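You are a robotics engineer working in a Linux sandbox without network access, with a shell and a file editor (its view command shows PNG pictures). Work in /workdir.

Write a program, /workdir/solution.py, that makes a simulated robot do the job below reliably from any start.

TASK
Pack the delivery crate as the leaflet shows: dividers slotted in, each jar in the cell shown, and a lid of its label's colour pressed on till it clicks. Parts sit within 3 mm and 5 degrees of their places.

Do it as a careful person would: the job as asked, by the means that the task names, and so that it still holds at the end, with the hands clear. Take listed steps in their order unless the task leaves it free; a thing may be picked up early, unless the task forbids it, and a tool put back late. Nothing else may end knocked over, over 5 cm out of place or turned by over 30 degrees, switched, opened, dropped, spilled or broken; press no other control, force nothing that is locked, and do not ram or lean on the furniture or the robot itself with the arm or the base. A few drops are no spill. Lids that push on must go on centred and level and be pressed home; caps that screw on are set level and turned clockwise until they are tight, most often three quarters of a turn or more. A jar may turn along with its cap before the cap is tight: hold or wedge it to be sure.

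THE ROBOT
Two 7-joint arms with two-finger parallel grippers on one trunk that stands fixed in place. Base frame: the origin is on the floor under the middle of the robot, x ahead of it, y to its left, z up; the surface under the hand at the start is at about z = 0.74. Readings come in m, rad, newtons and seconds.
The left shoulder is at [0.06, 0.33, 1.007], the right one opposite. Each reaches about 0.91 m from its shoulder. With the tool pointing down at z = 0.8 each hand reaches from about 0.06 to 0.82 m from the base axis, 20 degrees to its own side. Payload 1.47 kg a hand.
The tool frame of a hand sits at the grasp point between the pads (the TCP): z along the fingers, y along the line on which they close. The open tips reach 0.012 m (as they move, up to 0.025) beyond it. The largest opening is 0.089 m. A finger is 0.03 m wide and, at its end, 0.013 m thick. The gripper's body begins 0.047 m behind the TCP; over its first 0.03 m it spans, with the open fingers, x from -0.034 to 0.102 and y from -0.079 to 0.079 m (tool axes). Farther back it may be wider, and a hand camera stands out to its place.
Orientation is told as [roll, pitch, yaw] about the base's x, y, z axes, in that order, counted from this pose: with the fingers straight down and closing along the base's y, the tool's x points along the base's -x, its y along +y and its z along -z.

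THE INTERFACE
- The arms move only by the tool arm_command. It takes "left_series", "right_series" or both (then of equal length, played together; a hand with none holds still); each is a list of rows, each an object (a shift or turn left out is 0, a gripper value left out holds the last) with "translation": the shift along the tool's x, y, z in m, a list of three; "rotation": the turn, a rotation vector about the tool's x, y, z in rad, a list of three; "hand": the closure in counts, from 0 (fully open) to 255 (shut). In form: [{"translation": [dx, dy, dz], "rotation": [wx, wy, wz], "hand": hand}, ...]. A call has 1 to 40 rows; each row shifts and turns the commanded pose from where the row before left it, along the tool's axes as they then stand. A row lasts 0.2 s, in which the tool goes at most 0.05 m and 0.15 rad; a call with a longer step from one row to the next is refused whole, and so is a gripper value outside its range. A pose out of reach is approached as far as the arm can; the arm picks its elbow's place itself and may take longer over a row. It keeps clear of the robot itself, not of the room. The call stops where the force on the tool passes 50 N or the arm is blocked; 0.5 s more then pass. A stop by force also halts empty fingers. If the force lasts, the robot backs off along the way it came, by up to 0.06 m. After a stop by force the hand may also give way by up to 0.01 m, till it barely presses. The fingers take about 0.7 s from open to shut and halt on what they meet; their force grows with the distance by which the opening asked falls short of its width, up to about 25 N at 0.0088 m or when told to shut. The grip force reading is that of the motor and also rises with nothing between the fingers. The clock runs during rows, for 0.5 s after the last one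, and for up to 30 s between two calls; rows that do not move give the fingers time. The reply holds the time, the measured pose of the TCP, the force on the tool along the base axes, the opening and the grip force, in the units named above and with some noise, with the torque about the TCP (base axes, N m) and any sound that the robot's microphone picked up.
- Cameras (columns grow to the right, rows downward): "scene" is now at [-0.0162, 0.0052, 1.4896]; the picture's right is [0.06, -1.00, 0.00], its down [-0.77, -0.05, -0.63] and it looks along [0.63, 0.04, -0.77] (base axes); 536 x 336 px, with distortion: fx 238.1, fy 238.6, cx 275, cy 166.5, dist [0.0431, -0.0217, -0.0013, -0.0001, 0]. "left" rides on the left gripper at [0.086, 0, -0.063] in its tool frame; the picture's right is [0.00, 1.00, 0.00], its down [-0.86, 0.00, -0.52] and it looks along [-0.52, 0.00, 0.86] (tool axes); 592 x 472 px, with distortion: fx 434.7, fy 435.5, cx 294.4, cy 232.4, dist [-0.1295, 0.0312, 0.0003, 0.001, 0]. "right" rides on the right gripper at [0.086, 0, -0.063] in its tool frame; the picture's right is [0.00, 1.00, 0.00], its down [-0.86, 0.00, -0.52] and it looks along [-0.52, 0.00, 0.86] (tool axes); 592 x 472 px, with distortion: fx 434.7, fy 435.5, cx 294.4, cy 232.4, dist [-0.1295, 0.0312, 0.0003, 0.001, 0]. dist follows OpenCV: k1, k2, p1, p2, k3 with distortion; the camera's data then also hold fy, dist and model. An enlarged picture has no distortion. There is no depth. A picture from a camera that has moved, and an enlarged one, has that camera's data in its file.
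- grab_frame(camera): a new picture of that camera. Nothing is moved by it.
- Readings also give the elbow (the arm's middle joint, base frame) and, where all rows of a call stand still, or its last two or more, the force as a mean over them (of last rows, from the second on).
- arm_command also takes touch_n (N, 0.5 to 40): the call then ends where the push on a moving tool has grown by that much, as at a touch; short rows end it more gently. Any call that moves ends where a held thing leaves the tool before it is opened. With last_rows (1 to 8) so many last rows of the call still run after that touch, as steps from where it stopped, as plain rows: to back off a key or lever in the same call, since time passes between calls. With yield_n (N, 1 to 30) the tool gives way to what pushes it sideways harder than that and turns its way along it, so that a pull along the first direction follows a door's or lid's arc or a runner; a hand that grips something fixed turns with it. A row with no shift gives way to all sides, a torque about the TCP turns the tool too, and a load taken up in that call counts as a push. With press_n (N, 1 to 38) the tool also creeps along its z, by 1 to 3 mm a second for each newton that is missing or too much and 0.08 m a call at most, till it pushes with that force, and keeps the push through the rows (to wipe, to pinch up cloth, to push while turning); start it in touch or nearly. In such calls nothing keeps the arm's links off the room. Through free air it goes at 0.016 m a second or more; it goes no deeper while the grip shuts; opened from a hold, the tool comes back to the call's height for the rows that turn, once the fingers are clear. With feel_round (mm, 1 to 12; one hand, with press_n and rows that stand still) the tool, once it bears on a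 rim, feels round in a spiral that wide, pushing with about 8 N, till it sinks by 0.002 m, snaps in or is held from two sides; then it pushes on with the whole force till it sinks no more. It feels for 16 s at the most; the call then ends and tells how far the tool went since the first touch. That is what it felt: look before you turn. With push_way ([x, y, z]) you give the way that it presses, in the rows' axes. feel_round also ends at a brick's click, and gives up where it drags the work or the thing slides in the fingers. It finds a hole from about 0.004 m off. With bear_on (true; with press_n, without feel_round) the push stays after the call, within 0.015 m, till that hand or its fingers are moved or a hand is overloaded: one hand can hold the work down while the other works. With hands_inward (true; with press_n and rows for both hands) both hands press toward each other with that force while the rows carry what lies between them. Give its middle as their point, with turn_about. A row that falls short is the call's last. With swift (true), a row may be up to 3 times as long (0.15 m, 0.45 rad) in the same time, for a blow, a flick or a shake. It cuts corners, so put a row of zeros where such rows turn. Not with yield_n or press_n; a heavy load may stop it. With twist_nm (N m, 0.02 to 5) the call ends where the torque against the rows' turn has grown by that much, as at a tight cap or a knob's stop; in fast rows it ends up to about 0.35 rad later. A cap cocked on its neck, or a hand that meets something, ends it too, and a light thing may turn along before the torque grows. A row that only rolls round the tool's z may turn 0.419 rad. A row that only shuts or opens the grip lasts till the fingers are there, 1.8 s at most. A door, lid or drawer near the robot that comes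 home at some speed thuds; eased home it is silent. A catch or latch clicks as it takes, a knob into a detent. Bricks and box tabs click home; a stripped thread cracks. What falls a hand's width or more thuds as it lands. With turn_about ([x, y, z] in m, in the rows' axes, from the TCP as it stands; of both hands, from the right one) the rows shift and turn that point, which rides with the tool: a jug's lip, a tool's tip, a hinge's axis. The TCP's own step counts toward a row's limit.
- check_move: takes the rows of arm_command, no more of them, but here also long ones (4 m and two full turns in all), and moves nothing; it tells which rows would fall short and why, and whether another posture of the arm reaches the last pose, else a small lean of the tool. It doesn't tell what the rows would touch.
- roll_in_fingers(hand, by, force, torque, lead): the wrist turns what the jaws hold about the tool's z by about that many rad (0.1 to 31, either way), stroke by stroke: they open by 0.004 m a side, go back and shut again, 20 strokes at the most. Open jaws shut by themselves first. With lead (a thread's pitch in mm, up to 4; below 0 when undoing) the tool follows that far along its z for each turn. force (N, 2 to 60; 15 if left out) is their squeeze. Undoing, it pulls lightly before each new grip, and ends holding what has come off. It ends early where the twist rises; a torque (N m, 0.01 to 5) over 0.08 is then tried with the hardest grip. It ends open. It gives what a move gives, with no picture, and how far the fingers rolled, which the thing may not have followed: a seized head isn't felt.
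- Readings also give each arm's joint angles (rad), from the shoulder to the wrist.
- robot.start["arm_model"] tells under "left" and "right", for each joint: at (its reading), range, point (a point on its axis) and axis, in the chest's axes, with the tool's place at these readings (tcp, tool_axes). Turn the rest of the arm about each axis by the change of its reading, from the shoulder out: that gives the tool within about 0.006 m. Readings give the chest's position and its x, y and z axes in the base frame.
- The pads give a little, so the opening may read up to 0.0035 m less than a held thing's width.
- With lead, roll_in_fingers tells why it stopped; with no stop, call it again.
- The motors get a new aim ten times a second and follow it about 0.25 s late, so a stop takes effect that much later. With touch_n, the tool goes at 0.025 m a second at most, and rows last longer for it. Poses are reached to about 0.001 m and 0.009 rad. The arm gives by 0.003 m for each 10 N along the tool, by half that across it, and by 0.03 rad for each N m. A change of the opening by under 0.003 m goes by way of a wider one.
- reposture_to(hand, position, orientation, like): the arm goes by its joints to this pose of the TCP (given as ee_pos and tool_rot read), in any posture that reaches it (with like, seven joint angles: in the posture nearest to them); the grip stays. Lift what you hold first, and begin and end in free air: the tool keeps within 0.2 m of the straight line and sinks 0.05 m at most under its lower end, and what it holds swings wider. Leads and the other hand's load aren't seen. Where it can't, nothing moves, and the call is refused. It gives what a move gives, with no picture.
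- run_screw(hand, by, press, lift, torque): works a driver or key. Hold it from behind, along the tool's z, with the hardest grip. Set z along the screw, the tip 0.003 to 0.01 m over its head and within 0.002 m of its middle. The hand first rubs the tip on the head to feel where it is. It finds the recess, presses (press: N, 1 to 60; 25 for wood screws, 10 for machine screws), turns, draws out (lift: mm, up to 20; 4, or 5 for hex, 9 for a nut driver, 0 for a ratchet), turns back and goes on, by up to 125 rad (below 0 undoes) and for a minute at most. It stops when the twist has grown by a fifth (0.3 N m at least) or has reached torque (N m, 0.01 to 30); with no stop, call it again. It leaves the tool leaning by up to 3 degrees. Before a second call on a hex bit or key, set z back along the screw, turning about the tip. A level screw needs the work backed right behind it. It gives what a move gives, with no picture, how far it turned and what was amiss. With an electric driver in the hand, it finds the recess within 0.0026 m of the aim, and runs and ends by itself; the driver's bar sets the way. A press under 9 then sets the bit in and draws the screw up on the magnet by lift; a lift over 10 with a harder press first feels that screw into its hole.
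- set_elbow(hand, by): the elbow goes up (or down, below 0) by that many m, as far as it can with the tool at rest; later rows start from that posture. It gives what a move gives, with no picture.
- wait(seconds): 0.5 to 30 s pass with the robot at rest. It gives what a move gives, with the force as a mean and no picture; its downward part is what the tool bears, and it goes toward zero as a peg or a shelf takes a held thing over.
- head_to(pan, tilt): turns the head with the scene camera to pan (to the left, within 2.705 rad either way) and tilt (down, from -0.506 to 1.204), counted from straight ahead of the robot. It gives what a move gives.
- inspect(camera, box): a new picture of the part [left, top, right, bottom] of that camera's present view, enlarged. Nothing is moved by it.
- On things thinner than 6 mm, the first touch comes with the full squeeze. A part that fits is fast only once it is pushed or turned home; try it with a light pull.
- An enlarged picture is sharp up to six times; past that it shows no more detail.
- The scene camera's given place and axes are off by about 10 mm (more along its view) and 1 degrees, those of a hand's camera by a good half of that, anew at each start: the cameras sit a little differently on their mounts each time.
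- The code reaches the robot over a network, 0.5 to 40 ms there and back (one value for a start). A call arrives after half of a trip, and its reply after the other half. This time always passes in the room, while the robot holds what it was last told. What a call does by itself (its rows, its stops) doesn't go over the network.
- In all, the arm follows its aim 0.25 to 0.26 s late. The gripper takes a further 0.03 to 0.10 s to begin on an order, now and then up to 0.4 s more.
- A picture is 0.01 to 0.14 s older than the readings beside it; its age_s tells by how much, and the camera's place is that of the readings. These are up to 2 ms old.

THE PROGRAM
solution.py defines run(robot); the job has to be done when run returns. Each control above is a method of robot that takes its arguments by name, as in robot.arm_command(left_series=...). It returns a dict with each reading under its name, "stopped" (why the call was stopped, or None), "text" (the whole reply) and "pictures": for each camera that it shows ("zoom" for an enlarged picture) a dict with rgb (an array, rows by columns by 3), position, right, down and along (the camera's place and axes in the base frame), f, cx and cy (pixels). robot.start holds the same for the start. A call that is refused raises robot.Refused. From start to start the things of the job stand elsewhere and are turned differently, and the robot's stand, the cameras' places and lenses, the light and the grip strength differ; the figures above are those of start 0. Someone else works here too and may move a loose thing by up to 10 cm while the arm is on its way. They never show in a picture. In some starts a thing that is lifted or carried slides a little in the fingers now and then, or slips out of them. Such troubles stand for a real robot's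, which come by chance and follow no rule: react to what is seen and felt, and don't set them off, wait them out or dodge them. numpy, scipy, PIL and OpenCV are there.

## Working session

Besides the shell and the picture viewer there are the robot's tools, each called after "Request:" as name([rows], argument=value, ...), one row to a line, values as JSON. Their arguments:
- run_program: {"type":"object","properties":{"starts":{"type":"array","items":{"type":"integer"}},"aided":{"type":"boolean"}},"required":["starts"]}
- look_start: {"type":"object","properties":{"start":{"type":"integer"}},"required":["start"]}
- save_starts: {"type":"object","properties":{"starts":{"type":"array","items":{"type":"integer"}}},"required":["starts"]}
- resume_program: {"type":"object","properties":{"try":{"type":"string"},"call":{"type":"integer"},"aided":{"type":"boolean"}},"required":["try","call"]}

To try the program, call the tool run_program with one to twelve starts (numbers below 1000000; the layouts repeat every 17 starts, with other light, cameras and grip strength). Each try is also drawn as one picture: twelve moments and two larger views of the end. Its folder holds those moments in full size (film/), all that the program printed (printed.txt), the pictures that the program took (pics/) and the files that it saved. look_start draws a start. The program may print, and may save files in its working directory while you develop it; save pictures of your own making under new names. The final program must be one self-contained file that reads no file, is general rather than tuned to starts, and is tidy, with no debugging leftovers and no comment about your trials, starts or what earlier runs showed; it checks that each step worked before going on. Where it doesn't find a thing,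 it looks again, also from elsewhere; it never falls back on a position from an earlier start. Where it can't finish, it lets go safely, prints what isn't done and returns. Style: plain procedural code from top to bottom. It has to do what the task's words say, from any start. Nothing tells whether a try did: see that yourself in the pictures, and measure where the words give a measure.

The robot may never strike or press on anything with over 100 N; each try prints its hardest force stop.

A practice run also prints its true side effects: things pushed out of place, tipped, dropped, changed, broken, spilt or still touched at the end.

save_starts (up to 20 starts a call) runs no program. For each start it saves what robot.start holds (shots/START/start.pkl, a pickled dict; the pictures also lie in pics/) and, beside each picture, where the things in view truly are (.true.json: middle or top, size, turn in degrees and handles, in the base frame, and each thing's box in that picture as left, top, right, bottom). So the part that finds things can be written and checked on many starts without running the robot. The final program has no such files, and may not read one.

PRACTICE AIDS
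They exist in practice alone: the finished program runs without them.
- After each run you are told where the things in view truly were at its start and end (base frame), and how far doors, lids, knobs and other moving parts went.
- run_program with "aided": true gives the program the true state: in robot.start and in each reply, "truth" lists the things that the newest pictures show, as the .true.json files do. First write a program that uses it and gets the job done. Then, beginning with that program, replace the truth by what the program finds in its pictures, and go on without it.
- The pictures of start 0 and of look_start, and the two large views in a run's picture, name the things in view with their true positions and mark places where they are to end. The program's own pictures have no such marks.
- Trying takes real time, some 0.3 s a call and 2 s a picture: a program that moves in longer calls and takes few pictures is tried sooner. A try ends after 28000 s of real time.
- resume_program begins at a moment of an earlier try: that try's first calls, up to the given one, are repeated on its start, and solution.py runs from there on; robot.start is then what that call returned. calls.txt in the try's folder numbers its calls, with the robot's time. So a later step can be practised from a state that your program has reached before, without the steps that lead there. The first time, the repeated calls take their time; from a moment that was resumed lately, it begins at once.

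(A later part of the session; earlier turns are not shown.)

```bash
cd /workdir; cat src/35_shapes.py src/40_find.py
```

```text
# ---------------------------------------------------------------- the parts' shapes

def crate_boxes(pose, shrink=0.0):
    """The four walls with their liners."""
    a, b, boxes = CRATE_L / 2 - shrink, CRATE_W / 2 - shrink, []
    deep, top = WALL + LINER - 2 * shrink, (LINER_H - shrink if shrink else CRATE_H)
    for s in (-1, 1):
        boxes += [box(pose, (-a, s * b, 0), (a, s * (b - deep), top)), box(pose, (s * a, -b, 0), (s * (a - deep), b, top))]
    return boxes


def crate_shape(eye):
    """The rim's outer edge, the liners' inner edge and the sides of the slots."""
    bevel = 0.00025
    a, b, rim = CRATE_L / 2 - bevel, CRATE_W / 2 - bevel, CRATE_H - bevel
    c, d = CRATE_L / 2 - WALL - LINER + bevel, CRATE_W / 2 - WALL - LINER + bevel
    top, gap, low = LINER_H - bevel, SLOT / 2 + bevel, CRATE_FLOOR + 0.006
    edges = []
    for s in (-1, 1):
        edges += [line((-a, s * b, rim), (a, s * b, rim), (0, -s, 0)), line((s * a, -b, rim), (s * a, b, rim), (-s, 0, 0), 0.003)]
        edges += [line((k * PITCH + gap, s * d, top), ((k + 1) * PITCH - gap, s * d, top), (0, s, 0)) for k in range(-2, 2)]
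        for t in (-1, 1):
            edges.append(line((s * c, t * gap, top), (s * c, t * d, top), (s, 0, 0), 0.003))
            if s * eye[0] < c - 0.03:
                edges.append(line((s * c, t * gap, low), (s * c, t * gap, top), (0, t, 0), 0.003))
            if s * eye[1] < d - 0.03:
                edges += [line((k * PITCH + t * gap, s * d, low), (k * PITCH + t * gap, s * d, top), (t, 0, 0), 0.003)
                          for k in (-1, 0, 1)]
    edges = np.vstack(edges)
    return edges[~hidden(edges[:, :3], eye, crate_boxes(np.eye(4), 0.0006))]


def tray_shape(eye):
    """The straight parts of the rim's outer edge, but for those whose outer wall shows."""
    a, b, corner, edges = TRAY_L / 2, TRAY_W / 2, 0.02, []
    for s in (-1, 1):
        if s * eye[1] < b + 0.2 * eye[2]:
            edges.append(line((-a, s * b, TRAY_H), (a, s * b, TRAY_H), (0, -s, 0), trim=corner))
        if s * eye[0] < a + 0.2 * eye[2]:
            edges.append(line((s * a, -b, TRAY_H), (s * a, b, TRAY_H), (-s, 0, 0), trim=corner))
    return np.vstack(edges)


def rack_boxes(pose):
    """The rack's plate and its two rails, from the pose of the long divider in it."""
    near, far = -0.015, 3 * RACK_PITCH + 0.015
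    rails = [box(pose, (s * RAIL_ASIDE - 0.005, near, 0), (s * RAIL_ASIDE + 0.005, far, RAIL_H)) for s in (-1, 1)]
    return rails + [box(pose, (-0.075, near, -RACK_FLOOR), (0.075, far, 0))]


def divider_pieces(length):
    """A divider as rectangles (x from, x to, z from, z to): the long one is notched from above, a short one from below."""
    notches, (low, high) = ((-PITCH, 0, PITCH), (0, HIGH - NOTCH)) if length == LONG else ((0,), (NOTCH, HIGH))
    cuts = [-length / 2] + [x + s * SLOT / 2 for x in notches for s in (-1, 1)] + [length / 2]
    return [(a, b, low, high) if k % 2 else (a, b, 0, HIGH) for k, (a, b) in enumerate(zip(cuts, cuts[1:]))]


def divider_boxes(length, pose, shrink=0.0):
    return [box(pose, (a + shrink, -THICK / 2 + shrink, low + shrink), (b - shrink, THICK / 2 - shrink, high - shrink))
            for a, b, low, high in divider_pieces(length)]


def divider_shape(length):
    pieces, bevel = divider_pieces(length), 0.0001
    side, edges = THICK / 2 - bevel, []
    for k, (a, b, low, high) in enumerate(pieces):
        for s in (-1, 1):
            edges += [line((a, s * side, z), (b, s * side, z), (0, -s, way), 0.003)
                      for z, way in ((low + bevel, 1), (high - bevel, -1))]
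        if k % 2 == 0:
            for x, way, near in ((a + bevel, 1, k - 1), (b - bevel, -1, k + 1)):
                bottom, top = (0, HIGH) if near in (-1, len(pieces)) else (HIGH - NOTCH, HIGH) if length == LONG else (0, NOTCH)
                edges += [line((x, s * side, bottom), (x, s * side, top), (way, -s, 0), 0.002) for s in (-1, 1)]
                edges += [line((x, -side, z), (x, side, z), (way, 0, up), 0.0011)
                          for z, up in ((bevel, 1), (HIGH - bevel, -1)) if bottom <= z <= top]
    edges, solid = np.vstack(edges), divider_boxes(length, np.eye(4), 0.0003)
    return lambda eye: edges[~hidden(edges[:, :3], eye, solid)]


def arc(radius, z, start, stop, inward_r, inward_z, count):
    angles = np.linspace(start, stop, count)
    out = np.stack([np.cos(angles), np.sin(angles), 0 * angles], 1)
    return np.c_[radius * out + z * UP, np.cross(UP, out), inward_r * out + inward_z * UP]


def flanks(radius, low, high, facing, half):
    return [line(radius * heading(facing + s * half) + low * UP, radius * heading(facing + s * half) + high * UP,
                 -heading(facing + s * half), 0.002) for s in (-1, 1)]


def lid_shape(eye):
    """The outline of a lid, from whichever side."""
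    facing, half = np.arctan2(eye[1], eye[0]), np.arccos(min(1, LID_R / max(np.hypot(eye[0], eye[1]), 1e-6)))
    bevel, way = 0.0004, 1 if eye[2] > LID_H / 2 else -1
    near, far = (LID_H / 2 + s * way * (LID_H / 2 - bevel) for s in (1, -1))
    edges = [arc(LID_R - bevel, near, facing + half, facing + 2 * np.pi - half, -1, -way, int(70 - 22 * half))]
    if half > 0.3:
        edges += [arc(LID_R - bevel, far, facing - half, facing + half, -1, way, int(22 * half))]
    return np.vstack(edges + (flanks(LID_R, 0.001, LID_H - 0.001, facing, half) if half > 1.0 else []))


def band_shape(eye):
    """The upper and lower edge of a jar's label."""
    facing, half = np.arctan2(eye[1], eye[0]), np.arccos(min(0.9, JAR_R / max(np.hypot(eye[0], eye[1]), 1e-6)))
    return np.vstack([arc(JAR_R, z, facing - 0.85 * half, facing + 0.85 * half, 0, way, 40) for z, way in ((BAND_LOW, 1), (BAND_HIGH, -1))])


def jar_shape(eye):
    """The edges of a jar's pale glass: at its label and on both sides of its rim."""
    label = band_shape(eye) * [1, 1, 1, 1, 1, 1, -1, -1, -1]
    return np.vstack([label] + [arc(RIM_R + s * 0.0011, RIM_Z, 0, 2 * np.pi, -s, 0, 48) for s in (-1, 1)])


def foot_shape(eye):
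    """The outline of a jar's foot, which is wider than its neck."""
    facing, half = np.arctan2(eye[1], eye[0]), np.arccos(min(1, JAR_R / max(np.hypot(eye[0], eye[1]), 1e-6)))
    middle = facing if eye[2] > 0 else facing + np.pi
    return np.vstack(flanks(JAR_R, 0.002, 0.016, facing, half) + [arc(JAR_R, 0.0005, middle - 1.2, middle + 1.2, -1, 1, 30)])


def hollow_shape(_):
    """The inner edge of a lid's skirt, which shows when the lid lies upside down."""
    return arc(LID_R - 0.0035, 0, 0, 2 * np.pi, 1, 0, 48)


def round_boxes(radius, high, pose):
    """A jar or lid as boxes that together come close to its round outline."""
    return [box(pose @ flat(0, 0, 0, k * np.pi / 4), (-radius, -0.414 * radius, 0), (radius, 0.414 * radius, high))
            for k in range(4)]


def leaflet_boxes(pose):
    return [box(pose, (-LEAFLET_W / 2, -0.006, 0), (LEAFLET_W / 2, 0, LEAFLET_H))]


# For the round parts: the shape of what is coloured on them, the height of its middle, and the least score of a find.
ROUND = {"lid": {"shape": lid_shape, "seen": LID_H / 2, "least": 0.7},
         "jar": {"shape": band_shape, "seen": (BAND_LOW + BAND_HIGH) / 2, "least": 0.45}}


# ---------------------------------------------------------------- finding things

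def best_overlays(image, grid, yaws, pattern, z):
    """A few distinct level poses at which a pattern, a function of a thing's own x and y, agrees best with an image of a grid."""
    cell = grid[0, 1, 0] - grid[0, 0, 0]
    u, v = np.meshgrid(*[np.arange(-85, 86) * cell] * 2)
    found, kept = [], []
    for yaw in yaws * DEG:
        kernel = pattern(u * np.cos(yaw) + v * np.sin(yaw), v * np.cos(yaw) - u * np.sin(yaw)).astype(np.float32)
        score = cv2.filter2D(image, -1, kernel, borderType=cv2.BORDER_CONSTANT)
        row, column = np.unravel_index(score.argmax(), score.shape)
        found.append((score.max(), flat(*grid[row, column, :2], z, yaw)))
    for _, pose in sorted(found, key=lambda entry: -entry[0]):
        if all(apart(pose, other) > 0.012 or abs(wrap(yaw_of(pose) - yaw_of(other), np.pi)) > 7 * DEG for other in kept):
            kept.append(pose)
    return kept[:4]


def best_fitting(view, name, shape, guesses, far, spread, gap):
    """Of the fits near some guessed poses, the one with the greatest share of edges, and that share."""
    tries = []
    for guess in guesses:
        pose = best_match([view], name, shape, guess, around(guess, far, 0.0015, np.arange(-3, 3.1, 1) * DEG), gap=gap)
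        pose, shares = refit([view], name, shape, pose, spread, reaches=(2.5 * gap, 2, 1.5))
        tries.append((pose, shares[0]))
    return max(tries, key=lambda one: one[1])


def find_crate(view):
    """The crate's pose up to half a turn, from its bright rim, and the share of its edges that fit."""
    def rim(x, y):
        return np.abs(np.minimum(CRATE_L / 2 - np.abs(x), CRATE_W / 2 - np.abs(y)) - 0.0035) < 0.0035

    best = (None, -1)
    # To a camera that is not yet set right the table may seem higher or lower than it is.
    for z in TABLE + np.array([0, -0.02, 0.02, -0.04, 0.04]):
        grid = level_grid((0.2, -0.5), (0.95, 0.5), 0.002, z + CRATE_H)
        pixels = project(view, grid)
        warm = sample(view["rgb"][..., 0] - view["rgb"][..., 2], pixels).clip(0)
        ridge = np.tanh(4 * (warm / (cv2.GaussianBlur(warm, (0, 0), 4) + 0.3 * warm.mean()) - 0.8)) * in_picture(view, pixels)
        guesses = best_overlays(ridge - cv2.GaussianBlur(ridge, (0, 0), 5), grid, np.arange(-180, 0, 2), rim, z)
        best = max(best, best_fitting(view, "wood", crate_shape, guesses, 0.009, [0.01, 0.01, 0.01, 0.02, 0.02, 0.03], 1.5), key=lambda one: one[1])
        if best[1] > 0.85:
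            break
    pose, share = best
    sight = pose[:3, 3] - eye_of(view)[:3, 3]
    return flat(*(pose[:3, 3] + sight * (TABLE - pose[2, 3]) / sight[2]), yaw_of(pose)), share


def find_tray(view, hand):
    """The pose of the pale tray on a hand's side, and the share of its edges that fit."""
    def border(x, y):
        depth = np.minimum(TRAY_L / 2 - np.abs(x), TRAY_W / 2 - np.abs(y))
        return np.sign(depth) * (np.abs(depth) < 0.015)

    grid = level_grid((0.2, min(0, SIDE[hand] * 0.7)), (0.95, max(0, SIDE[hand] * 0.7)), 0.003, TABLE + TRAY_H)
    pixels = project(view, grid)
    red, _, blue = np.moveaxis(sample(view["rgb"], pixels), -1, 0)
    pale = np.tanh(blue / np.percentile(blue, 80)) * np.clip(blue / (red + 0.01), 0, 0.7) * in_picture(view, pixels)
    guesses = best_overlays(pale, grid, np.arange(-30, 31, 1.5), border, TABLE)
    return best_fitting(view, "glass", tray_shape, guesses[:2], 0.016, ON_TABLE, 1.5)


def match_crate(view, crate, far):
    """The crate's pose as one uncalibrated view shows it, no farther off than given, and the share of its edges that fit."""
    rough = best_match([view], "wood", crate_shape, crate, around(crate, far, 0.003, np.arange(-3, 3.1, 1.5) * DEG), gap=2.5)
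    sight, tries = unit(view["pose"][:3, 3] - rough[:3, 3]), []
    for nearer in np.arange(-2 * far / 3, 2 * far / 3 + 0.003, 0.006) * (2.2 if view["camera"] == "scene" else 1):
        pose = shifted(rough, nearer * sight)
        pose = best_match([view], "wood", crate_shape, pose, around(pose, 0.008, 0.001, (-0.7 * DEG, 0, 0.7 * DEG)), gap=1.2)
        pose, shares = refit([view], "wood", crate_shape, pose, [0.005, 0.005, 0.005, 0.012, 0.012, 0.02], reaches=(4, 3, 2, 1.5))
        tries.append((pose, shares[0]))
    return max(tries, key=lambda one: one[1])


def calibrate(views, crate, far):
    """Fits the crate's pose and the cameras' mounting errors together; returns the pose and each view's share."""
    cameras = sorted({view["camera"] for view in views})
    spread = [0.02, 0.02, 0.00005, 0.05]
    for camera in cameras:
        spread += [0.008, 0.008, 0.02] + [0.012] * 3 if camera == "scene" else [0.005, 0.005, 0.01] + [0.008] * 3

    def placed(view):
        at = 4 + 6 * cameras.index(view["camera"])
        return lambda x: (shifted(crate, x[:3]) @ flat(0, 0, 0, x[3]), eye_of(view, x[at:at + 6]))

    # Each view is first matched by itself; the common start is what agrees best with them all.
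    marks = np.array([(x * CRATE_L / 2, y * CRATE_W / 2, CRATE_H) for x in (-1, 0, 1) for y in (-1, 1)])
    goals = []
    for view in views:
        pose, share = match_crate(view, crate, far)
        if share > 0.75:
            goals.append((view, project(view, apply(pose, marks))))

    def misses(x):
        parts = [(project(view, apply(placed(view)(x)[0], marks), placed(view)(x)[1]) - goal).ravel() for view, goal in goals]
        return np.concatenate(parts + [0.5 * x / spread])

    start = optimize.least_squares(misses, np.zeros(len(spread)), x_scale=spread, loss="soft_l1").x
    x, shares = fit([(view, "wood", crate_shape, placed(view), ()) for view in views], spread, (3, 2, 1.5), start)
    for k, camera in enumerate(cameras):
        known["mount"][camera] = x[4 + 6 * k:10 + 6 * k]
    return placed(views[0])(x)[0], shares


def dots_on_front(views, crate):
    """How red the two dots are on the crate's side at -y, in the view that shows them best."""
    spots = apply(crate, [(s * 0.086 + x, -CRATE_W / 2, 0.019) for s in (-1, 1) for x in (-0.004, 0, 0.004)])
    best = 0.0
    for view in views:
        pixels, eye = project(view, spots), eye_of(view)[:3, 3]
        seen = in_picture(view, pixels) & ~hidden(spots, eye, hands_in(view))
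        if seen.any() and unit(eye - crate[:3, 3] + CRATE_W / 2 * crate[:3, 1]) @ crate[:3, 1] < -0.1:
            best = max(best, sample(channel(view, "red"), pixels[seen]).mean())
    return best


def rack_places(rack):
    """The dividers' kinds and poses in the rack, from the long one's pose."""
    return [("short divider" if k else "long divider", rack @ frame((0, k * RACK_PITCH, 0))) for k in range(4)]


def rack_shape(eye):
    places, edges = rack_places(np.eye(4)), []
    for kind, pose in places:
        part = KINDS[kind]["shape"](eye - pose[:3, 3])
        part[:, :3] += pose[:3, 3]
        others = [one for other, at in places if at is not pose for one in KINDS[other]["boxes"](at)]
        edges.append(part[(part[:, 2] > 0.016) & ~hidden(part[:, :3], eye, others)])
    return np.vstack(edges)


def find_rack(view):
    """The long divider's pose in the full rack and the share of the dividers' edges that fit."""
    def outline(x, y):
        depth = np.maximum(np.minimum(LONG / 2 - np.abs(x), np.minimum(y + 0.02, 0.012 - y)),
                           np.minimum(SHORT / 2 - np.abs(x), np.minimum(y, 3 * RACK_PITCH + 0.012 - y)))
        return (depth > 0) - 0.7 * ((depth <= 0) & (depth > -0.012))

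    grid = level_grid((0.3, -0.5), (1.0, 0.5), 0.003, TABLE + RACK_FLOOR + HIGH - 0.01)
    pixels = project(view, grid)
    board = sample(channel(view, "board"), pixels) * in_picture(view, pixels)
    guesses = best_overlays(board, grid, np.arange(-135, -44, 3), outline, TABLE + RACK_FLOOR)
    return best_fitting(view, "any", rack_shape, guesses, 0.012, [0.005, 0.005, 0.001, 0.003, 0.003, 0.02], 1.0)


def round_scores(view, kind, places, blockers):
    """How well the outline of a standing jar or lid shows at each place, by colour."""
    eye = eye_of(view)
    middles = places + UP * ROUND[kind]["seen"]
    way = eye[:3, 3] - middles
    seen = in_picture(view, project(view, middles), 12)
    seen[seen] = ~hidden(middles[seen], eye[:3, 3], hands_in(view) + list(blockers))
    if kind == "jar":
        seen &= np.hypot(way[:, 0], way[:, 1]) > 0.25 * way[:, 2] + JAR_R
    edges = ROUND[kind]["shape"](np.array([0.15, 0, 0.2]))[::3]
    pairs = np.stack([edges[:, :3] + side * 0.0035 * edges[:, 6:9] for side in (1, -1)])
    facing = unit(way[seen] * (1, 1, 0))[:, None, None]
    pixels = project(view, places[seen, None, None] + pairs[..., :1] * facing + pairs[..., 1:2] * np.cross(UP, facing) + pairs[..., 2:] * UP)
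    scores = np.zeros((len(COLOURS), len(places)))
    for row, colour in zip(scores, COLOURS):
        inside, outside = np.moveaxis(sample(channel(view, colour), pixels), 1, 0)
        clear = np.tanh(np.minimum(inside - outside, 3 * inside - 0.06) / (0.04 + 0.5 * inside.clip(0)))
        # A label's lettering does not count against it.
        row[seen] = np.sort(clear.clip(0 if kind == "jar" else -1), 1)[:, :int(0.7 * len(edges))].mean(1)
    return scores


def find_round(views, kind, z, blockers):
    """The jars or lids that the views show standing at a level, as (colour, pose), clearest first."""
    grid = level_grid((0.33, -0.7), (1.03, 0.7), 0.003, z)
    maps = np.max([round_scores(view, kind, grid.reshape(-1, 3), blockers) for view in views], 0).reshape(-1, *grid.shape[:2])
    found = []
    for colour, row, column in np.argwhere((maps == ndimage.maximum_filter(maps, (1, 9, 9))) & (maps > ROUND[kind]["least"])):
        found.append((maps[colour, row, column], COLOURS[colour], frame(grid[row, column])))
    kept = []
    for _, colour, pose in sorted(found, key=lambda entry: -entry[0]):
        if all(apart(pose, other) > 0.045 for _, other in kept):
            log('  found', kind, colour, '%.2f' % _, six(pose)[:2])  #dev
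            kept.append((colour, pose))
    return kept


def find_plan(view):
    """The colours of the leaflet's eight discs, back row first and from the left, and the leaflet's pose; or None."""
    discs = []
    for colour, level in zip(COLOURS, (0.25, 0.21, 0.11, 0.11)):
        mask = cv2.morphologyEx((channel(view, colour) > level).astype(np.uint8), cv2.MORPH_OPEN, np.ones((3, 3)))
        _, _, stats, middles = cv2.connectedComponentsWithStats(mask)
        discs += [(area, colour, middle) for (_, _, wide, high, area), middle in zip(stats[1:], middles[1:])
                  if area > 30 and 0.6 < area / (wide * high) < 0.92 and 0.6 < wide / high < 1.7]
    discs = sorted(discs, key=lambda disc: -disc[0])[:24]
    middles, areas = np.array([disc[2] for disc in discs]), np.array([disc[0] for disc in discs])
    lattice = np.array([(column, row) for row in range(2) for column in range(4)], float)
    for a, b, c in itertools.permutations(range(len(discs)), 3):
        along, down = (middles[b] - middles[a]) / 3, middles[c] - middles[a]
        pitch = np.linalg.norm(along)
        if along[0] < 0.8 * pitch or down[1] < 0.5 * pitch or np.linalg.norm(down) > 1.3 * pitch:
            continue
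        gaps = np.linalg.norm((middles[a] + lattice @ [along, down])[:, None] - middles, axis=2)
        chosen = gaps.argmin(1)
        if gaps.min(1).max() < 0.2 * pitch and areas[chosen].min() > max(0.6 * areas[chosen].max(), 0.25 * pitch ** 2):
            return [discs[k][1] for k in chosen], leaflet_at(view, middles[chosen])
    return None


def leaflet_at(view, discs):
    """The leaflet's pose, with z up its leaning sheet, from the pixels of its plan's discs."""
    rows = [on_level(view, pixels, TABLE + 0.002 + (PLAN_UP + up * PLAN_PITCH) * np.cos(LEAFLET_LEAN))
            for pixels, up in ((discs[:4], 0.5), (discs[4:], -0.5))]
    along = sum(row[3] - row[0] for row in rows)
    axes = rot(UP * np.arctan2(along[1], along[0])) @ rot((-LEAFLET_LEAN, 0, 0))
    return frame(np.mean(rows, (0, 1)), axes) @ frame((-PLAN_ASIDE, 0, -PLAN_UP))
```

```bash
cd /workdir; cat src/60_track.py src/62_stray.py src/65_survey.py
```

```text
# ---------------------------------------------------------------- keeping track of things
# A thing is a dict with its kind and pose, its colour if it has one, and its place in the crate once it is packed.
# A part that has fallen or is not where it was is marked as astray.

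def things_of(*kinds):
    return [thing for thing in known["things"] if thing["kind"] in kinds]


def loose(kind, colour=None):
    return [thing for thing in things_of(kind) if thing.get("colour") == colour and "place" not in thing]


def among(thing, things):
    return any(thing is other for other in things)


def is_held(thing):
    return known["held"] is not None and known["held"]["thing"] is thing


def boxes_of(thing):
    return [] if thing.get("astray") else KINDS[thing["kind"]]["boxes"](held_pose() if is_held(thing) else thing["pose"])


def solids(near, skip=None):
    """The boxes of the known things round a pose, which may hide what is there."""
    return [one for thing in known["things"] if thing is not skip and (near is None or is_held(thing) or apart(thing["pose"], near) < 0.2)
            for one in boxes_of(thing)]


def move_crate(pose):
    """Notes the crate's new pose; what is packed goes with it."""
    change = pose @ inverse(known["crate"]["pose"])
    for thing in known["things"]:
        if thing is known["crate"] or "place" in thing:
            thing["pose"] = change @ thing["pose"]


def refit_crate(views):
    """Follows a small shift of the crate; the views must show it about where it was."""
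    crate = known["crate"]
    pose, shares = follow(views, "wood", crate_shape, crate["pose"], ON_TABLE, solids(crate["pose"], crate),
                          around(crate["pose"], 0.012, 0.002), 1.5)
    log('  crate', diff(pose, crate["pose"])[[0, 1, 5]], np.array(shares))  #dev
    if max(shares) < 0.55:
        raise Trouble("the crate is not where it was")
    move_crate(pose)


def seek_crate(view):
    """Finds the crate again, wherever it has been moved."""
    try:
        refit_crate([view])
    except Trouble:
        pose, before = find_crate(view)[0], known["crate"]["pose"]
        move_crate(pose @ flat(0, 0, 0, 0 if pose[:3, 0] @ before[:3, 0] > 0 else np.pi))
        log('  CRATE NOW', six(known["crate"]["pose"]))  #dev
        refit_crate([view])


def refit_trays(views):
    """Measures the trays' rims more finely where the views show enough of them."""
    for tray in things_of("tray"):
        pose, shares = refit(views, "glass", tray_shape, tray["pose"], ON_TABLE, solids(None), (8, 4, 2, 1.5))
        if max(shares) > 0.5:
            log('  tray', diff(pose, tray["pose"])[[0, 1, 5]], np.array(shares))  #dev
            tray["pose"] = pose


def refit_thing(views, thing, search=0.012):
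    """Measures a standing part; the views must show it about where it was."""
    kind, pose, packed = thing["kind"], thing["pose"], "place" in thing
    name, shape, blockers = thing.get("colour", "any"), KINDS[kind]["shape"], solids(pose, thing)
    if kind in ROUND:
        if packed and kind == "jar":
            # In the crate's shade the shiny label loses its colour.
            name, shape = "glass", jar_shape
        tilt = 0.05 if kind == "lid" and not packed else 1e-4
        spread = [0.004, 0.004, 1e-4 if packed else 0.002, tilt, tilt, 1e-4]
    else:
        spread, search = [0.002, 0.002, 0.0002, 0.003, 0.004 if packed else 0.001, 0.01], 0.003
    pose, shares = follow(views, name, shape, pose, spread, blockers, around(pose, search, search / 14), 1.2 if name == "glass" else 2.5)
    log('  thing', kind, diff(pose, thing["pose"]), np.array(shares), 'z %.1f' % (pose[2, 3] * 1e3))  #dev
    if max(shares) < (0.3 if name in COLOURS and kind == "jar" else 0.5 if kind in ROUND or views[0]["camera"] in SIDE else 0.72):
        raise Trouble(f"the {kind} is not where it was")
    thing["pose"] = pose


def refit_held(views):
    """Measures how the held thing sits in the fingers, between which it may have slid or swung."""
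    held = known["held"]
    thing, tool = held["thing"], tool_of(held["hand"])
    pose, pads = tool @ held["hold"], tool @ frame(UP * 0.012)
    name, shape, blockers = thing.get("colour", "any"), KINDS[thing["kind"]]["shape"], solids(pose, thing)
    far, swing, starts = (0.021, 36, 8) if thing["kind"] in DIVIDERS else (0.014, 20, 1)
    steps = np.linspace(-far, far, 29)
    slid = [frame((x, 0, z)) @ turn for turn in [frame(axes=rot((0, angle * DEG, 0))) for angle in range(-swing, swing + 1, 2)]
            for x in steps for z in steps]
    best = follow(views, name, shape, pose, [0.003, 0.0003, 0.003, 0.002, 0.03, 0.003], blockers,
                  pads @ np.array(slid) @ inverse(pads) @ pose, 2.0, pads, starts)
    log('  held', six(inverse(pose) @ best[0]), np.array(best[1]))  #dev
    if max(best[1]) < 0.3:
        raise Trouble(f"the {thing['kind']} cannot be made out in the fingers")
    held["hold"] = inverse(tool) @ best[0]


def misplacement(thing):
    """How far a packed thing is from its place, and by what angle it is tilted or turned."""
    miss = inverse(known["crate"]["pose"] @ thing["place"]) @ thing["pose"]
    turn = 0 if thing["kind"] in ROUND else abs(wrap(yaw_of(miss), np.pi))
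    return np.linalg.norm(miss[:3, 3]), max(tilt_of(miss), turn)


def note_rack(view):
    """Follows the rack and the dividers that stand in it; one that does not is astray."""
    rack = things_of("rack")[0]
    waiting = [thing for kind in DIVIDERS for thing in loose(kind) if not thing.get("astray")]
    if waiting:
        first = waiting[0]
        shape, others = KINDS[first["kind"]]["shape"], solids(first["pose"], first)
        if refit([view], "any", shape, first["pose"], ON_TABLE, others)[1][0] < 0.72:
            moves = [pose @ inverse(rack["pose"]) for pose in around(rack["pose"], 0.11, 0.002, np.arange(-6, 7, 3) * DEG)]
            scores = sum(match_scores([view], "any", KINDS[thing["kind"]]["shape"], thing["pose"], moves @ thing["pose"],
                                      solids(thing["pose"], thing), 1.0) for thing in waiting)
            log('  rack moved?', six(moves[scores.argmax()]), scores.max() / len(waiting))  #dev
            if len(waiting) > 1 and scores.max() > 0.5 * len(waiting):
                for thing in waiting + [rack]:
                    thing["pose"] = moves[scores.argmax()] @ thing["pose"]
    for thing in waiting:
        try:
            refit_thing([view], thing)
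        except Trouble:
            thing["astray"] = True


def note_round(views):
    """Notes the loose jars and lids that the views show standing, and returns those that may be a stray one."""
    unseen = [thing for thing in things_of(*ROUND) if "place" not in thing and not thing.get("astray")]
    crate, sightings = known["crate"]["pose"], []
    blockers = [one for thing in known["things"] if not among(thing, unseen) for one in boxes_of(thing)]
    blockers.append(box(crate, (-CRATE_L / 2, -CRATE_W / 2, 0), (CRATE_L / 2, CRATE_W / 2, CRATE_FLOOR + 0.002)))
    for kind in ROUND:
        new = []
        for colour, pose in find_round(views, kind, TABLE + TRAY_FLOOR / 2, blockers):
            old = [thing for thing in loose(kind, colour) if among(thing, unseen) and apart(thing["pose"], pose) < 0.03]
            if old:
                old[0]["pose"], unseen = pose, [thing for thing in unseen if thing is not old[0]]
            else:
                new.append({"kind": kind, "colour": colour, "pose": pose})
        for find in new:
            if any(apart(find["pose"], thing["pose"]) < 0.04 for thing in things_of(*ROUND) if not thing.get("astray") and not among(thing, unseen)):
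                continue
            alike = [thing for thing in things_of(kind) if thing["colour"] == find["colour"]]
            moved = [thing for thing in alike if among(thing, unseen) and apart(thing["pose"], find["pose"]) < 0.12]
            if any(thing.get("astray") for thing in alike):
                sightings.append(find)
            elif moved:
                moved[0]["pose"], unseen = find["pose"], [thing for thing in unseen if thing is not moved[0]]
            elif len(alike) < 2:
                known["things"].append(find)
    return sightings


# ---------------------------------------------------------------- finding a part that has gone astray

def covered(view, boxes):
    """Which pixels the boxes cover."""
    mask, eye = np.zeros(view["rgb"].shape[:2], np.uint8), eye_of(view)
    for one in boxes:
        corners = points_in([one], 10)
        if apply(inverse(eye), corners)[:, 2].min() > 0.01:
            cv2.fillConvexPoly(mask, cv2.convexHull(project(view, corners).round().astype(np.int32)), 1)
    return cv2.dilate(mask, np.ones((5, 5))) > 0


def evidence(view, thing):
    """How much each pixel's colour speaks for a part being there, from -1 to 1. Where other things are, it says little."""
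    colour = thing.get("colour")
    if colour is None:
        image = (channel(view, "board") - 0.25) / 0.2
    else:
        image = (channel(view, colour + " tint") - (0.12 if colour in ("red", "yellow") else 0.05)) / 0.03
    image = image.clip(-1, 1)
    for other in known["things"]:
        if other is not thing:
            alike = other["kind"] in ("leaflet", "jar") or (other["kind"] != "crate" and other.get("colour") == colour)
            cover = covered(view, boxes_of(other))
            image[cover] = image[cover].clip(-0.3, 0.2 if alike else 1)
    image[covered(view, hands_in(view))] = 0
    return image


def stray_places(views, thing):
    """The places on the table where the views show a patch of a part's colour that no known thing accounts for."""
    places, face = [], np.prod(sorted(KINDS[thing["kind"]]["size"])[1:])
    for view in views:
        patches = cv2.morphologyEx((evidence(view, thing) > 0.5).astype(np.uint8), cv2.MORPH_OPEN, np.ones((3, 3)))
        _, _, stats, middles = cv2.connectedComponentsWithStats(cv2.morphologyEx(patches, cv2.MORPH_CLOSE, np.ones((7, 7))))
        for area, place in zip(stats[1:, 4], on_level(view, middles, TABLE + 0.03)[1:]):
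            area = area * np.sum((place - eye_of(view)[:3, 3]) ** 2) / view["focal"].prod()
            if 0.06 * face < area < 1.5 * face and 0.33 < place[0] < 0.95 and abs(place[1]) < 0.68:
                places.append(flat(*place[:2], TABLE))
    return places


def skin_of(kind):
    """Points on a part's coloured surface, counted from its middle, and their outward normals scaled by area."""
    length, _, high = KINDS[kind]["size"]
    if kind in DIVIDERS:
        grid = level_grid((0.007 - length / 2, 0.0035 - high / 2), (length / 2, high / 2), 0.007, 0)[:, ::2].reshape(-1, 3)
        faces = [(grid[:, [0, 2, 1]] + (0, s * THICK / 2, 0), (0, s * 0.014 * 0.007, 0)) for s in (-1, 1)]
        faces += [(grid[:int(length / 0.014 + 0.5)] * (1, 0, 0) + s * UP * high / 2, s * UP * 0.014 * THICK) for s in (-1, 1)]
    else:
        ring = arc(1, 0, 0, 2 * np.pi, 0, 0, 21)[1:, :3]
        levels, deep = (np.linspace(BAND_LOW, BAND_HIGH, 9)[1::2], 0.0075) if kind == "jar" else ([LID_H / 2], LID_H)
        faces = [(ring * length / 2 + UP * (z - high / 2), ring * deep * length * np.pi / 20) for z in levels]
        if kind == "lid":
            faces += [(ring * LID_R * share ** 0.5 + s * UP * high / 2, s * UP * np.pi * LID_R ** 2 / 40)
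                      for share in (0.25, 0.75) for s in (-1, 1)]
    return np.vstack([points for points, _ in faces]), np.vstack([np.broadcast_to(normal, points.shape) for points, normal in faces])


def rough_pose(views, thing, guess):
    """The pose, any way round, in which a part covers most of its colour: the best of a crowd of guesses that narrows down."""
    points, normals = skin_of(thing["kind"])
    images, chance = [evidence(view, thing) for view in views], np.random.default_rng(0)
    places = chance.uniform((-0.06, -0.06, 0), (0.06, 0.06, 0.1), (6000, 3)) + (*guess[:2, 3], TABLE)
    turns = Rotation.random(len(places), chance)
    for spread in np.geomspace(0.012, 0.0006, 14):
        axes, score = turns.as_matrix(), 0
        skin = points @ axes.transpose(0, 2, 1) + places[:, None]
        for view, image in zip(views, images):
            shown = (np.einsum("kij,ki->kj", axes, unit(eye_of(view)[:3, 3] - places)) @ normals.T).clip(0)
            pixels = project(view, skin)
            score += (shown * in_picture(view, pixels) * sample(cv2.GaussianBlur(image, (0, 0), 400 * spread), pixels)).sum(1)
        best = np.argsort(-score + (skin[..., 2].min(1) < TABLE - 0.004))[:100]
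        chosen, stir = np.repeat(best, 12), spread * (np.arange(1200) % 12 > 0)[:, None]
        places = places[chosen] + stir * chance.normal(size=(1200, 3))
        turns = Rotation.from_rotvec(30 * stir * chance.normal(size=(1200, 3))) * turns[chosen]
    return frame(places[0], turns[0].as_matrix()) @ frame(-UP * KINDS[thing["kind"]]["size"][2] / 2)


def find_stray(views, thing, guess):
    """Measures a part that lies any way round near a guessed place."""
    kind, rough = thing["kind"], rough_pose(views, thing, guess)
    name, shape, blockers = thing.get("colour", "any"), KINDS[kind]["shape"], solids(rough, thing)
    middle = frame(UP * (ROUND[kind]["seen"] if kind in ROUND else HIGH / 2))
    tries = []
    for turn in (0, np.pi):
        pose = rough @ middle @ frame(axes=rot((turn, 0, 0))) @ inverse(middle)
        pose, shares = refit(views, name, shape, pose, [0.003] * 3 + [0.1] * 3, blockers, (8, 6, 4, 2, 1.5), pose @ middle)
        # Which end is up shows in a divider's notches, a jar's foot and rim, and a lid's hollow.
        if kind == "lid":
            sign = 0.35 if pose[2, 2] > 0 else match_scores(views, "wood", hollow_shape, pose, [pose], blockers, 2.0)[0]
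        elif kind == "jar":
            sign = sum(match_scores(views, *end, pose, [pose], blockers, 1.2)[0] for end in (("any", foot_shape), ("glass", jar_shape)))
        else:
            sign = np.mean(shares)
        log('  stray', kind, six(pose), np.array(shares), '%.2f' % sign)  #dev
        tries.append((sign, np.mean(shares), pose))
    _, share, pose = max(tries, key=lambda one: one[0])
    points = apply(pose, KINDS[kind]["points"])
    inside = np.any([(np.abs(apply(inverse(at), points)) < half + 0.002).all(1) for at, half in solids(None, thing)], 0)
    if share < 0.4 or inside.mean() > 0.4:
        raise Trouble(f"the {kind} is not to be found")
    thing["pose"] = pose


# ---------------------------------------------------------------- looking round

def middle_zoom(robot, y=0.0):
    return zoom(robot, (0.33, y - 0.27, TABLE), (0.80, y + 0.27, TABLE + 0.04))


def side_zoom(robot, hand):
    return zoom(robot, (0.38, -SIDE[hand] * 0.06, TABLE), (0.95, SIDE[hand] * 0.65, TABLE + 0.06))


def close_zoom(robot, pose):
    return zoom(robot, pose[:3, 3] - (0.12, 0.165, 0), pose[:3, 3] + (0.1, 0.165, 0.12))


def crate_zoom(robot):
    return close_zoom(robot, known["crate"]["pose"])


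def look_from(robot, hand, tool):
    """The picture of an empty hand's camera from a tool pose."""
    if known["reading"][hand + "_width"] < WIDE_OPEN - 0.005:
        set_opening(robot, hand, WIDE_OPEN)
    travel(robot, hand, tool)
    return look(robot, hand)


def measure_crate(robot, attempt):
    """Finds the crate and which way it faces, and sets the cameras right by looking at it from several sides."""
    known['tag'] = 'zc'  #dev
    aside = (0, -0.12, 0.12)[attempt % 3]
    known["mount"] = {camera: np.zeros(6) for camera in known["mount"]}
    first = middle_zoom(robot, aside)
    crate, share = find_crate(first)
    if share < 0.6:
        raise Trouble("the crate is not in sight")
    views = []
    known['tag'] = 'cal'  #dev
    for hand in SIDE:
        for yaw, lean, distance, x, y in ((90, 0, 0.33, 0, 0.03), (180, 0, 0.28, 0.045, -0.03), (180, 0, 0.28, -0.045, 0.03),
                                          (270, 0, 0.33, 0, 0), (200, 30, 0.27, 0, 0)):
            tool = viewpoint(hand, crate[:3, 3] + (x, SIDE[hand] * y, CRATE_H), yaw, lean, distance)
            while stretch(hand, tool) > 0.635:
                tool = shifted(tool, (-0.007, SIDE[hand] * 0.007, 0))
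            views.append(look_from(robot, hand, tool))
        park(robot, hand)
    known['tag'] = 'zc'  #dev
    views.append(middle_zoom(robot, aside))
    before, share = match_crate(first, crate, 0.036)
    if refit(views[-1:], "wood", crate_shape, before, [1e-4] * 6, reaches=(1.5,))[1][0] < 0.8 * share:
        raise Trouble("the crate was moved while it was being measured")
    crate, shares = calibrate(views, crate, 0.054 if attempt else 0.036)
    log('cal', six(crate), np.array(shares))  #dev
    if any(np.median(np.compress([view["camera"] == camera for view in views], shares)) < 0.7 for camera in known["mount"]):
        raise Trouble("the cameras do not agree about the crate")
    known["crate"]["pose"] = max((crate, crate @ flat(0, 0, 0, np.pi)), key=lambda pose: dots_on_front(views, pose))
    log('dots', dots_on_front(views, crate), dots_on_front(views, crate @ flat(0, 0, 0, np.pi)))  #dev


def read_leaflet(robot, attempt):
    """Reads from the leaflet's plan which colour goes into which cell."""
    known['tag'] = 'zf'  #dev
    if attempt == 0:
        found = find_plan(zoom(robot, (0.80, -0.30, TABLE), (0.98, 0.26, 0.98)))
    else:
        hand = "right" if attempt % 2 else "left"
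        found = find_plan(look_from(robot, hand, viewpoint(hand, np.array([0.86, 0.05 * attempt - 0.15, 0.78]), 170, 52, 0.33)))
        park(robot, hand)
    if found is None:
        raise Trouble("the leaflet's plan cannot be read")
    known["plan"] = found[0]
    known["things"].append({"kind": "leaflet", "pose": found[1]})
    log('plan', found[0], six(found[1]))  #dev


def find_dividers(robot, attempt):
    """Finds the four dividers in their rack."""
    known['tag'] = 'zc'  #dev
    rack, share = find_rack(middle_zoom(robot, known["crate"]["pose"][1, 3] + (0, -0.12, 0.12)[attempt % 3]))
    log('rack', six(rack), share)  #dev
    if share < 0.5:
        raise Trouble("the dividers are not in sight")
    known["things"] += [{"kind": kind, "pose": pose} for kind, pose in rack_places(rack) + [("rack", rack)]]


def survey(robot, attempt):
    """Finds the crate, the trays and every loose part anew; with each attempt the hands look from other places."""
    park(robot, *SIDE)
    known['tag'] = 'zc'  #dev
    views = [middle_zoom(robot, known["crate"]["pose"][1, 3])]
    seek_crate(views[0])
    if known["held"]:
        return
    note_rack(views[0])
    known["things"] = [thing for thing in known["things"] if thing["kind"] != "tray"]
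    for hand in SIDE:
        known['tag'] = 'zs'  #dev
        views.append(side_zoom(robot, hand))
        tray, share = find_tray(views[-1], hand)
        log('  tray', hand, six(tray), '%.2f' % share)  #dev
        if share > 0.4:
            known["things"].append({"kind": "tray", "pose": tray})
    known['tag'] = 'side'  #dev
    for hand in SIDE:
        for x, y, yaw, lean in (((0.52, 0.36, 90, 0), (0.70, 0.30, 90, 0)), ((0.50, 0.30, 180, 0), (0.76, 0.25, 170, 50)),
                                ((0.55, 0.25, 270, 0), (0.72, 0.05, 135, 40)))[attempt % 3]:
            views.append(look_from(robot, hand, viewpoint(hand, np.array([x, SIDE[hand] * y, 0.78]), yaw, lean, 0.36)))
        park(robot, hand)
    sightings = note_round(views)
    refit_trays(views)
    for thing in known["things"]:
        if thing.get("astray"):
            # It is sought first where one like it stands, and also where it was last, for it may be hidden there.
            places = [(0, place) for place in stray_places(views, thing)] + [(0.12, thing["pose"])]
            places += [(-0.1, find["pose"]) for find in sightings if (find["kind"], find["colour"]) == (thing["kind"], thing.get("colour"))]
            log('  stray places', thing["kind"], *[six(place[1])[:2].round() for place in places])  #dev
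            thing["guess"] = min(places, key=lambda entry: entry[0] + apart(entry[1], thing["pose"]) + 0.25 * count_near(entry[1], known["sought"]))[1]


def find_parts(robot, attempt):
    """Looks round till every jar and lid has been seen, or the hands have looked from all their places."""
    survey(robot, attempt)
    if attempt < 2 and len(things_of(*ROUND)) < 2 * len(known["plan"]):
        raise Trouble("some parts are not in sight")


def examine(robot, hand, thing, yaw):
    """The picture of a standing thing from a hand's camera, which goes to a good place for it."""
    tool = choose_viewpoint(hand, thing, yaw)
    if tool is None:
        raise Trouble(f"the {thing['kind']} is out of reach")
    return look_from(robot, hand, tool)


def scrutinise(robot, thing):
    """Finds how a stray part lies, by looking at it from all sides that can be reached."""
    guess = thing.pop("guess", thing["pose"])
    target = np.r_[guess[:2, 3], TABLE + 0.03]
    hand = "left" if target[1] > known["crate"]["pose"][1, 3] else "right"
    park(robot, *SIDE)
    known['tag'] = 'stray'  #dev
    views = [close_zoom(robot, flat(*target[:2], TABLE))]
    for yaw in (45, 125, 205, 285):
        options = [(0.0001 * abs(lean) + 0.0001 * abs(turn), viewpoint(hand, target, yaw + turn, lean, 0.31))
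                   for lean in (-8, 10, 35, 60) for turn in (0, -25, 25)]
        tool = best_tool(hand, options, None, WIDE_OPEN, rise=0)[1]
        if tool is not None:
            views.append(look_from(robot, hand, tool))
    refit_trays(views)
    known["sought"].append(guess)
    find_stray(views, thing, guess)
    known["sought"].pop()
```

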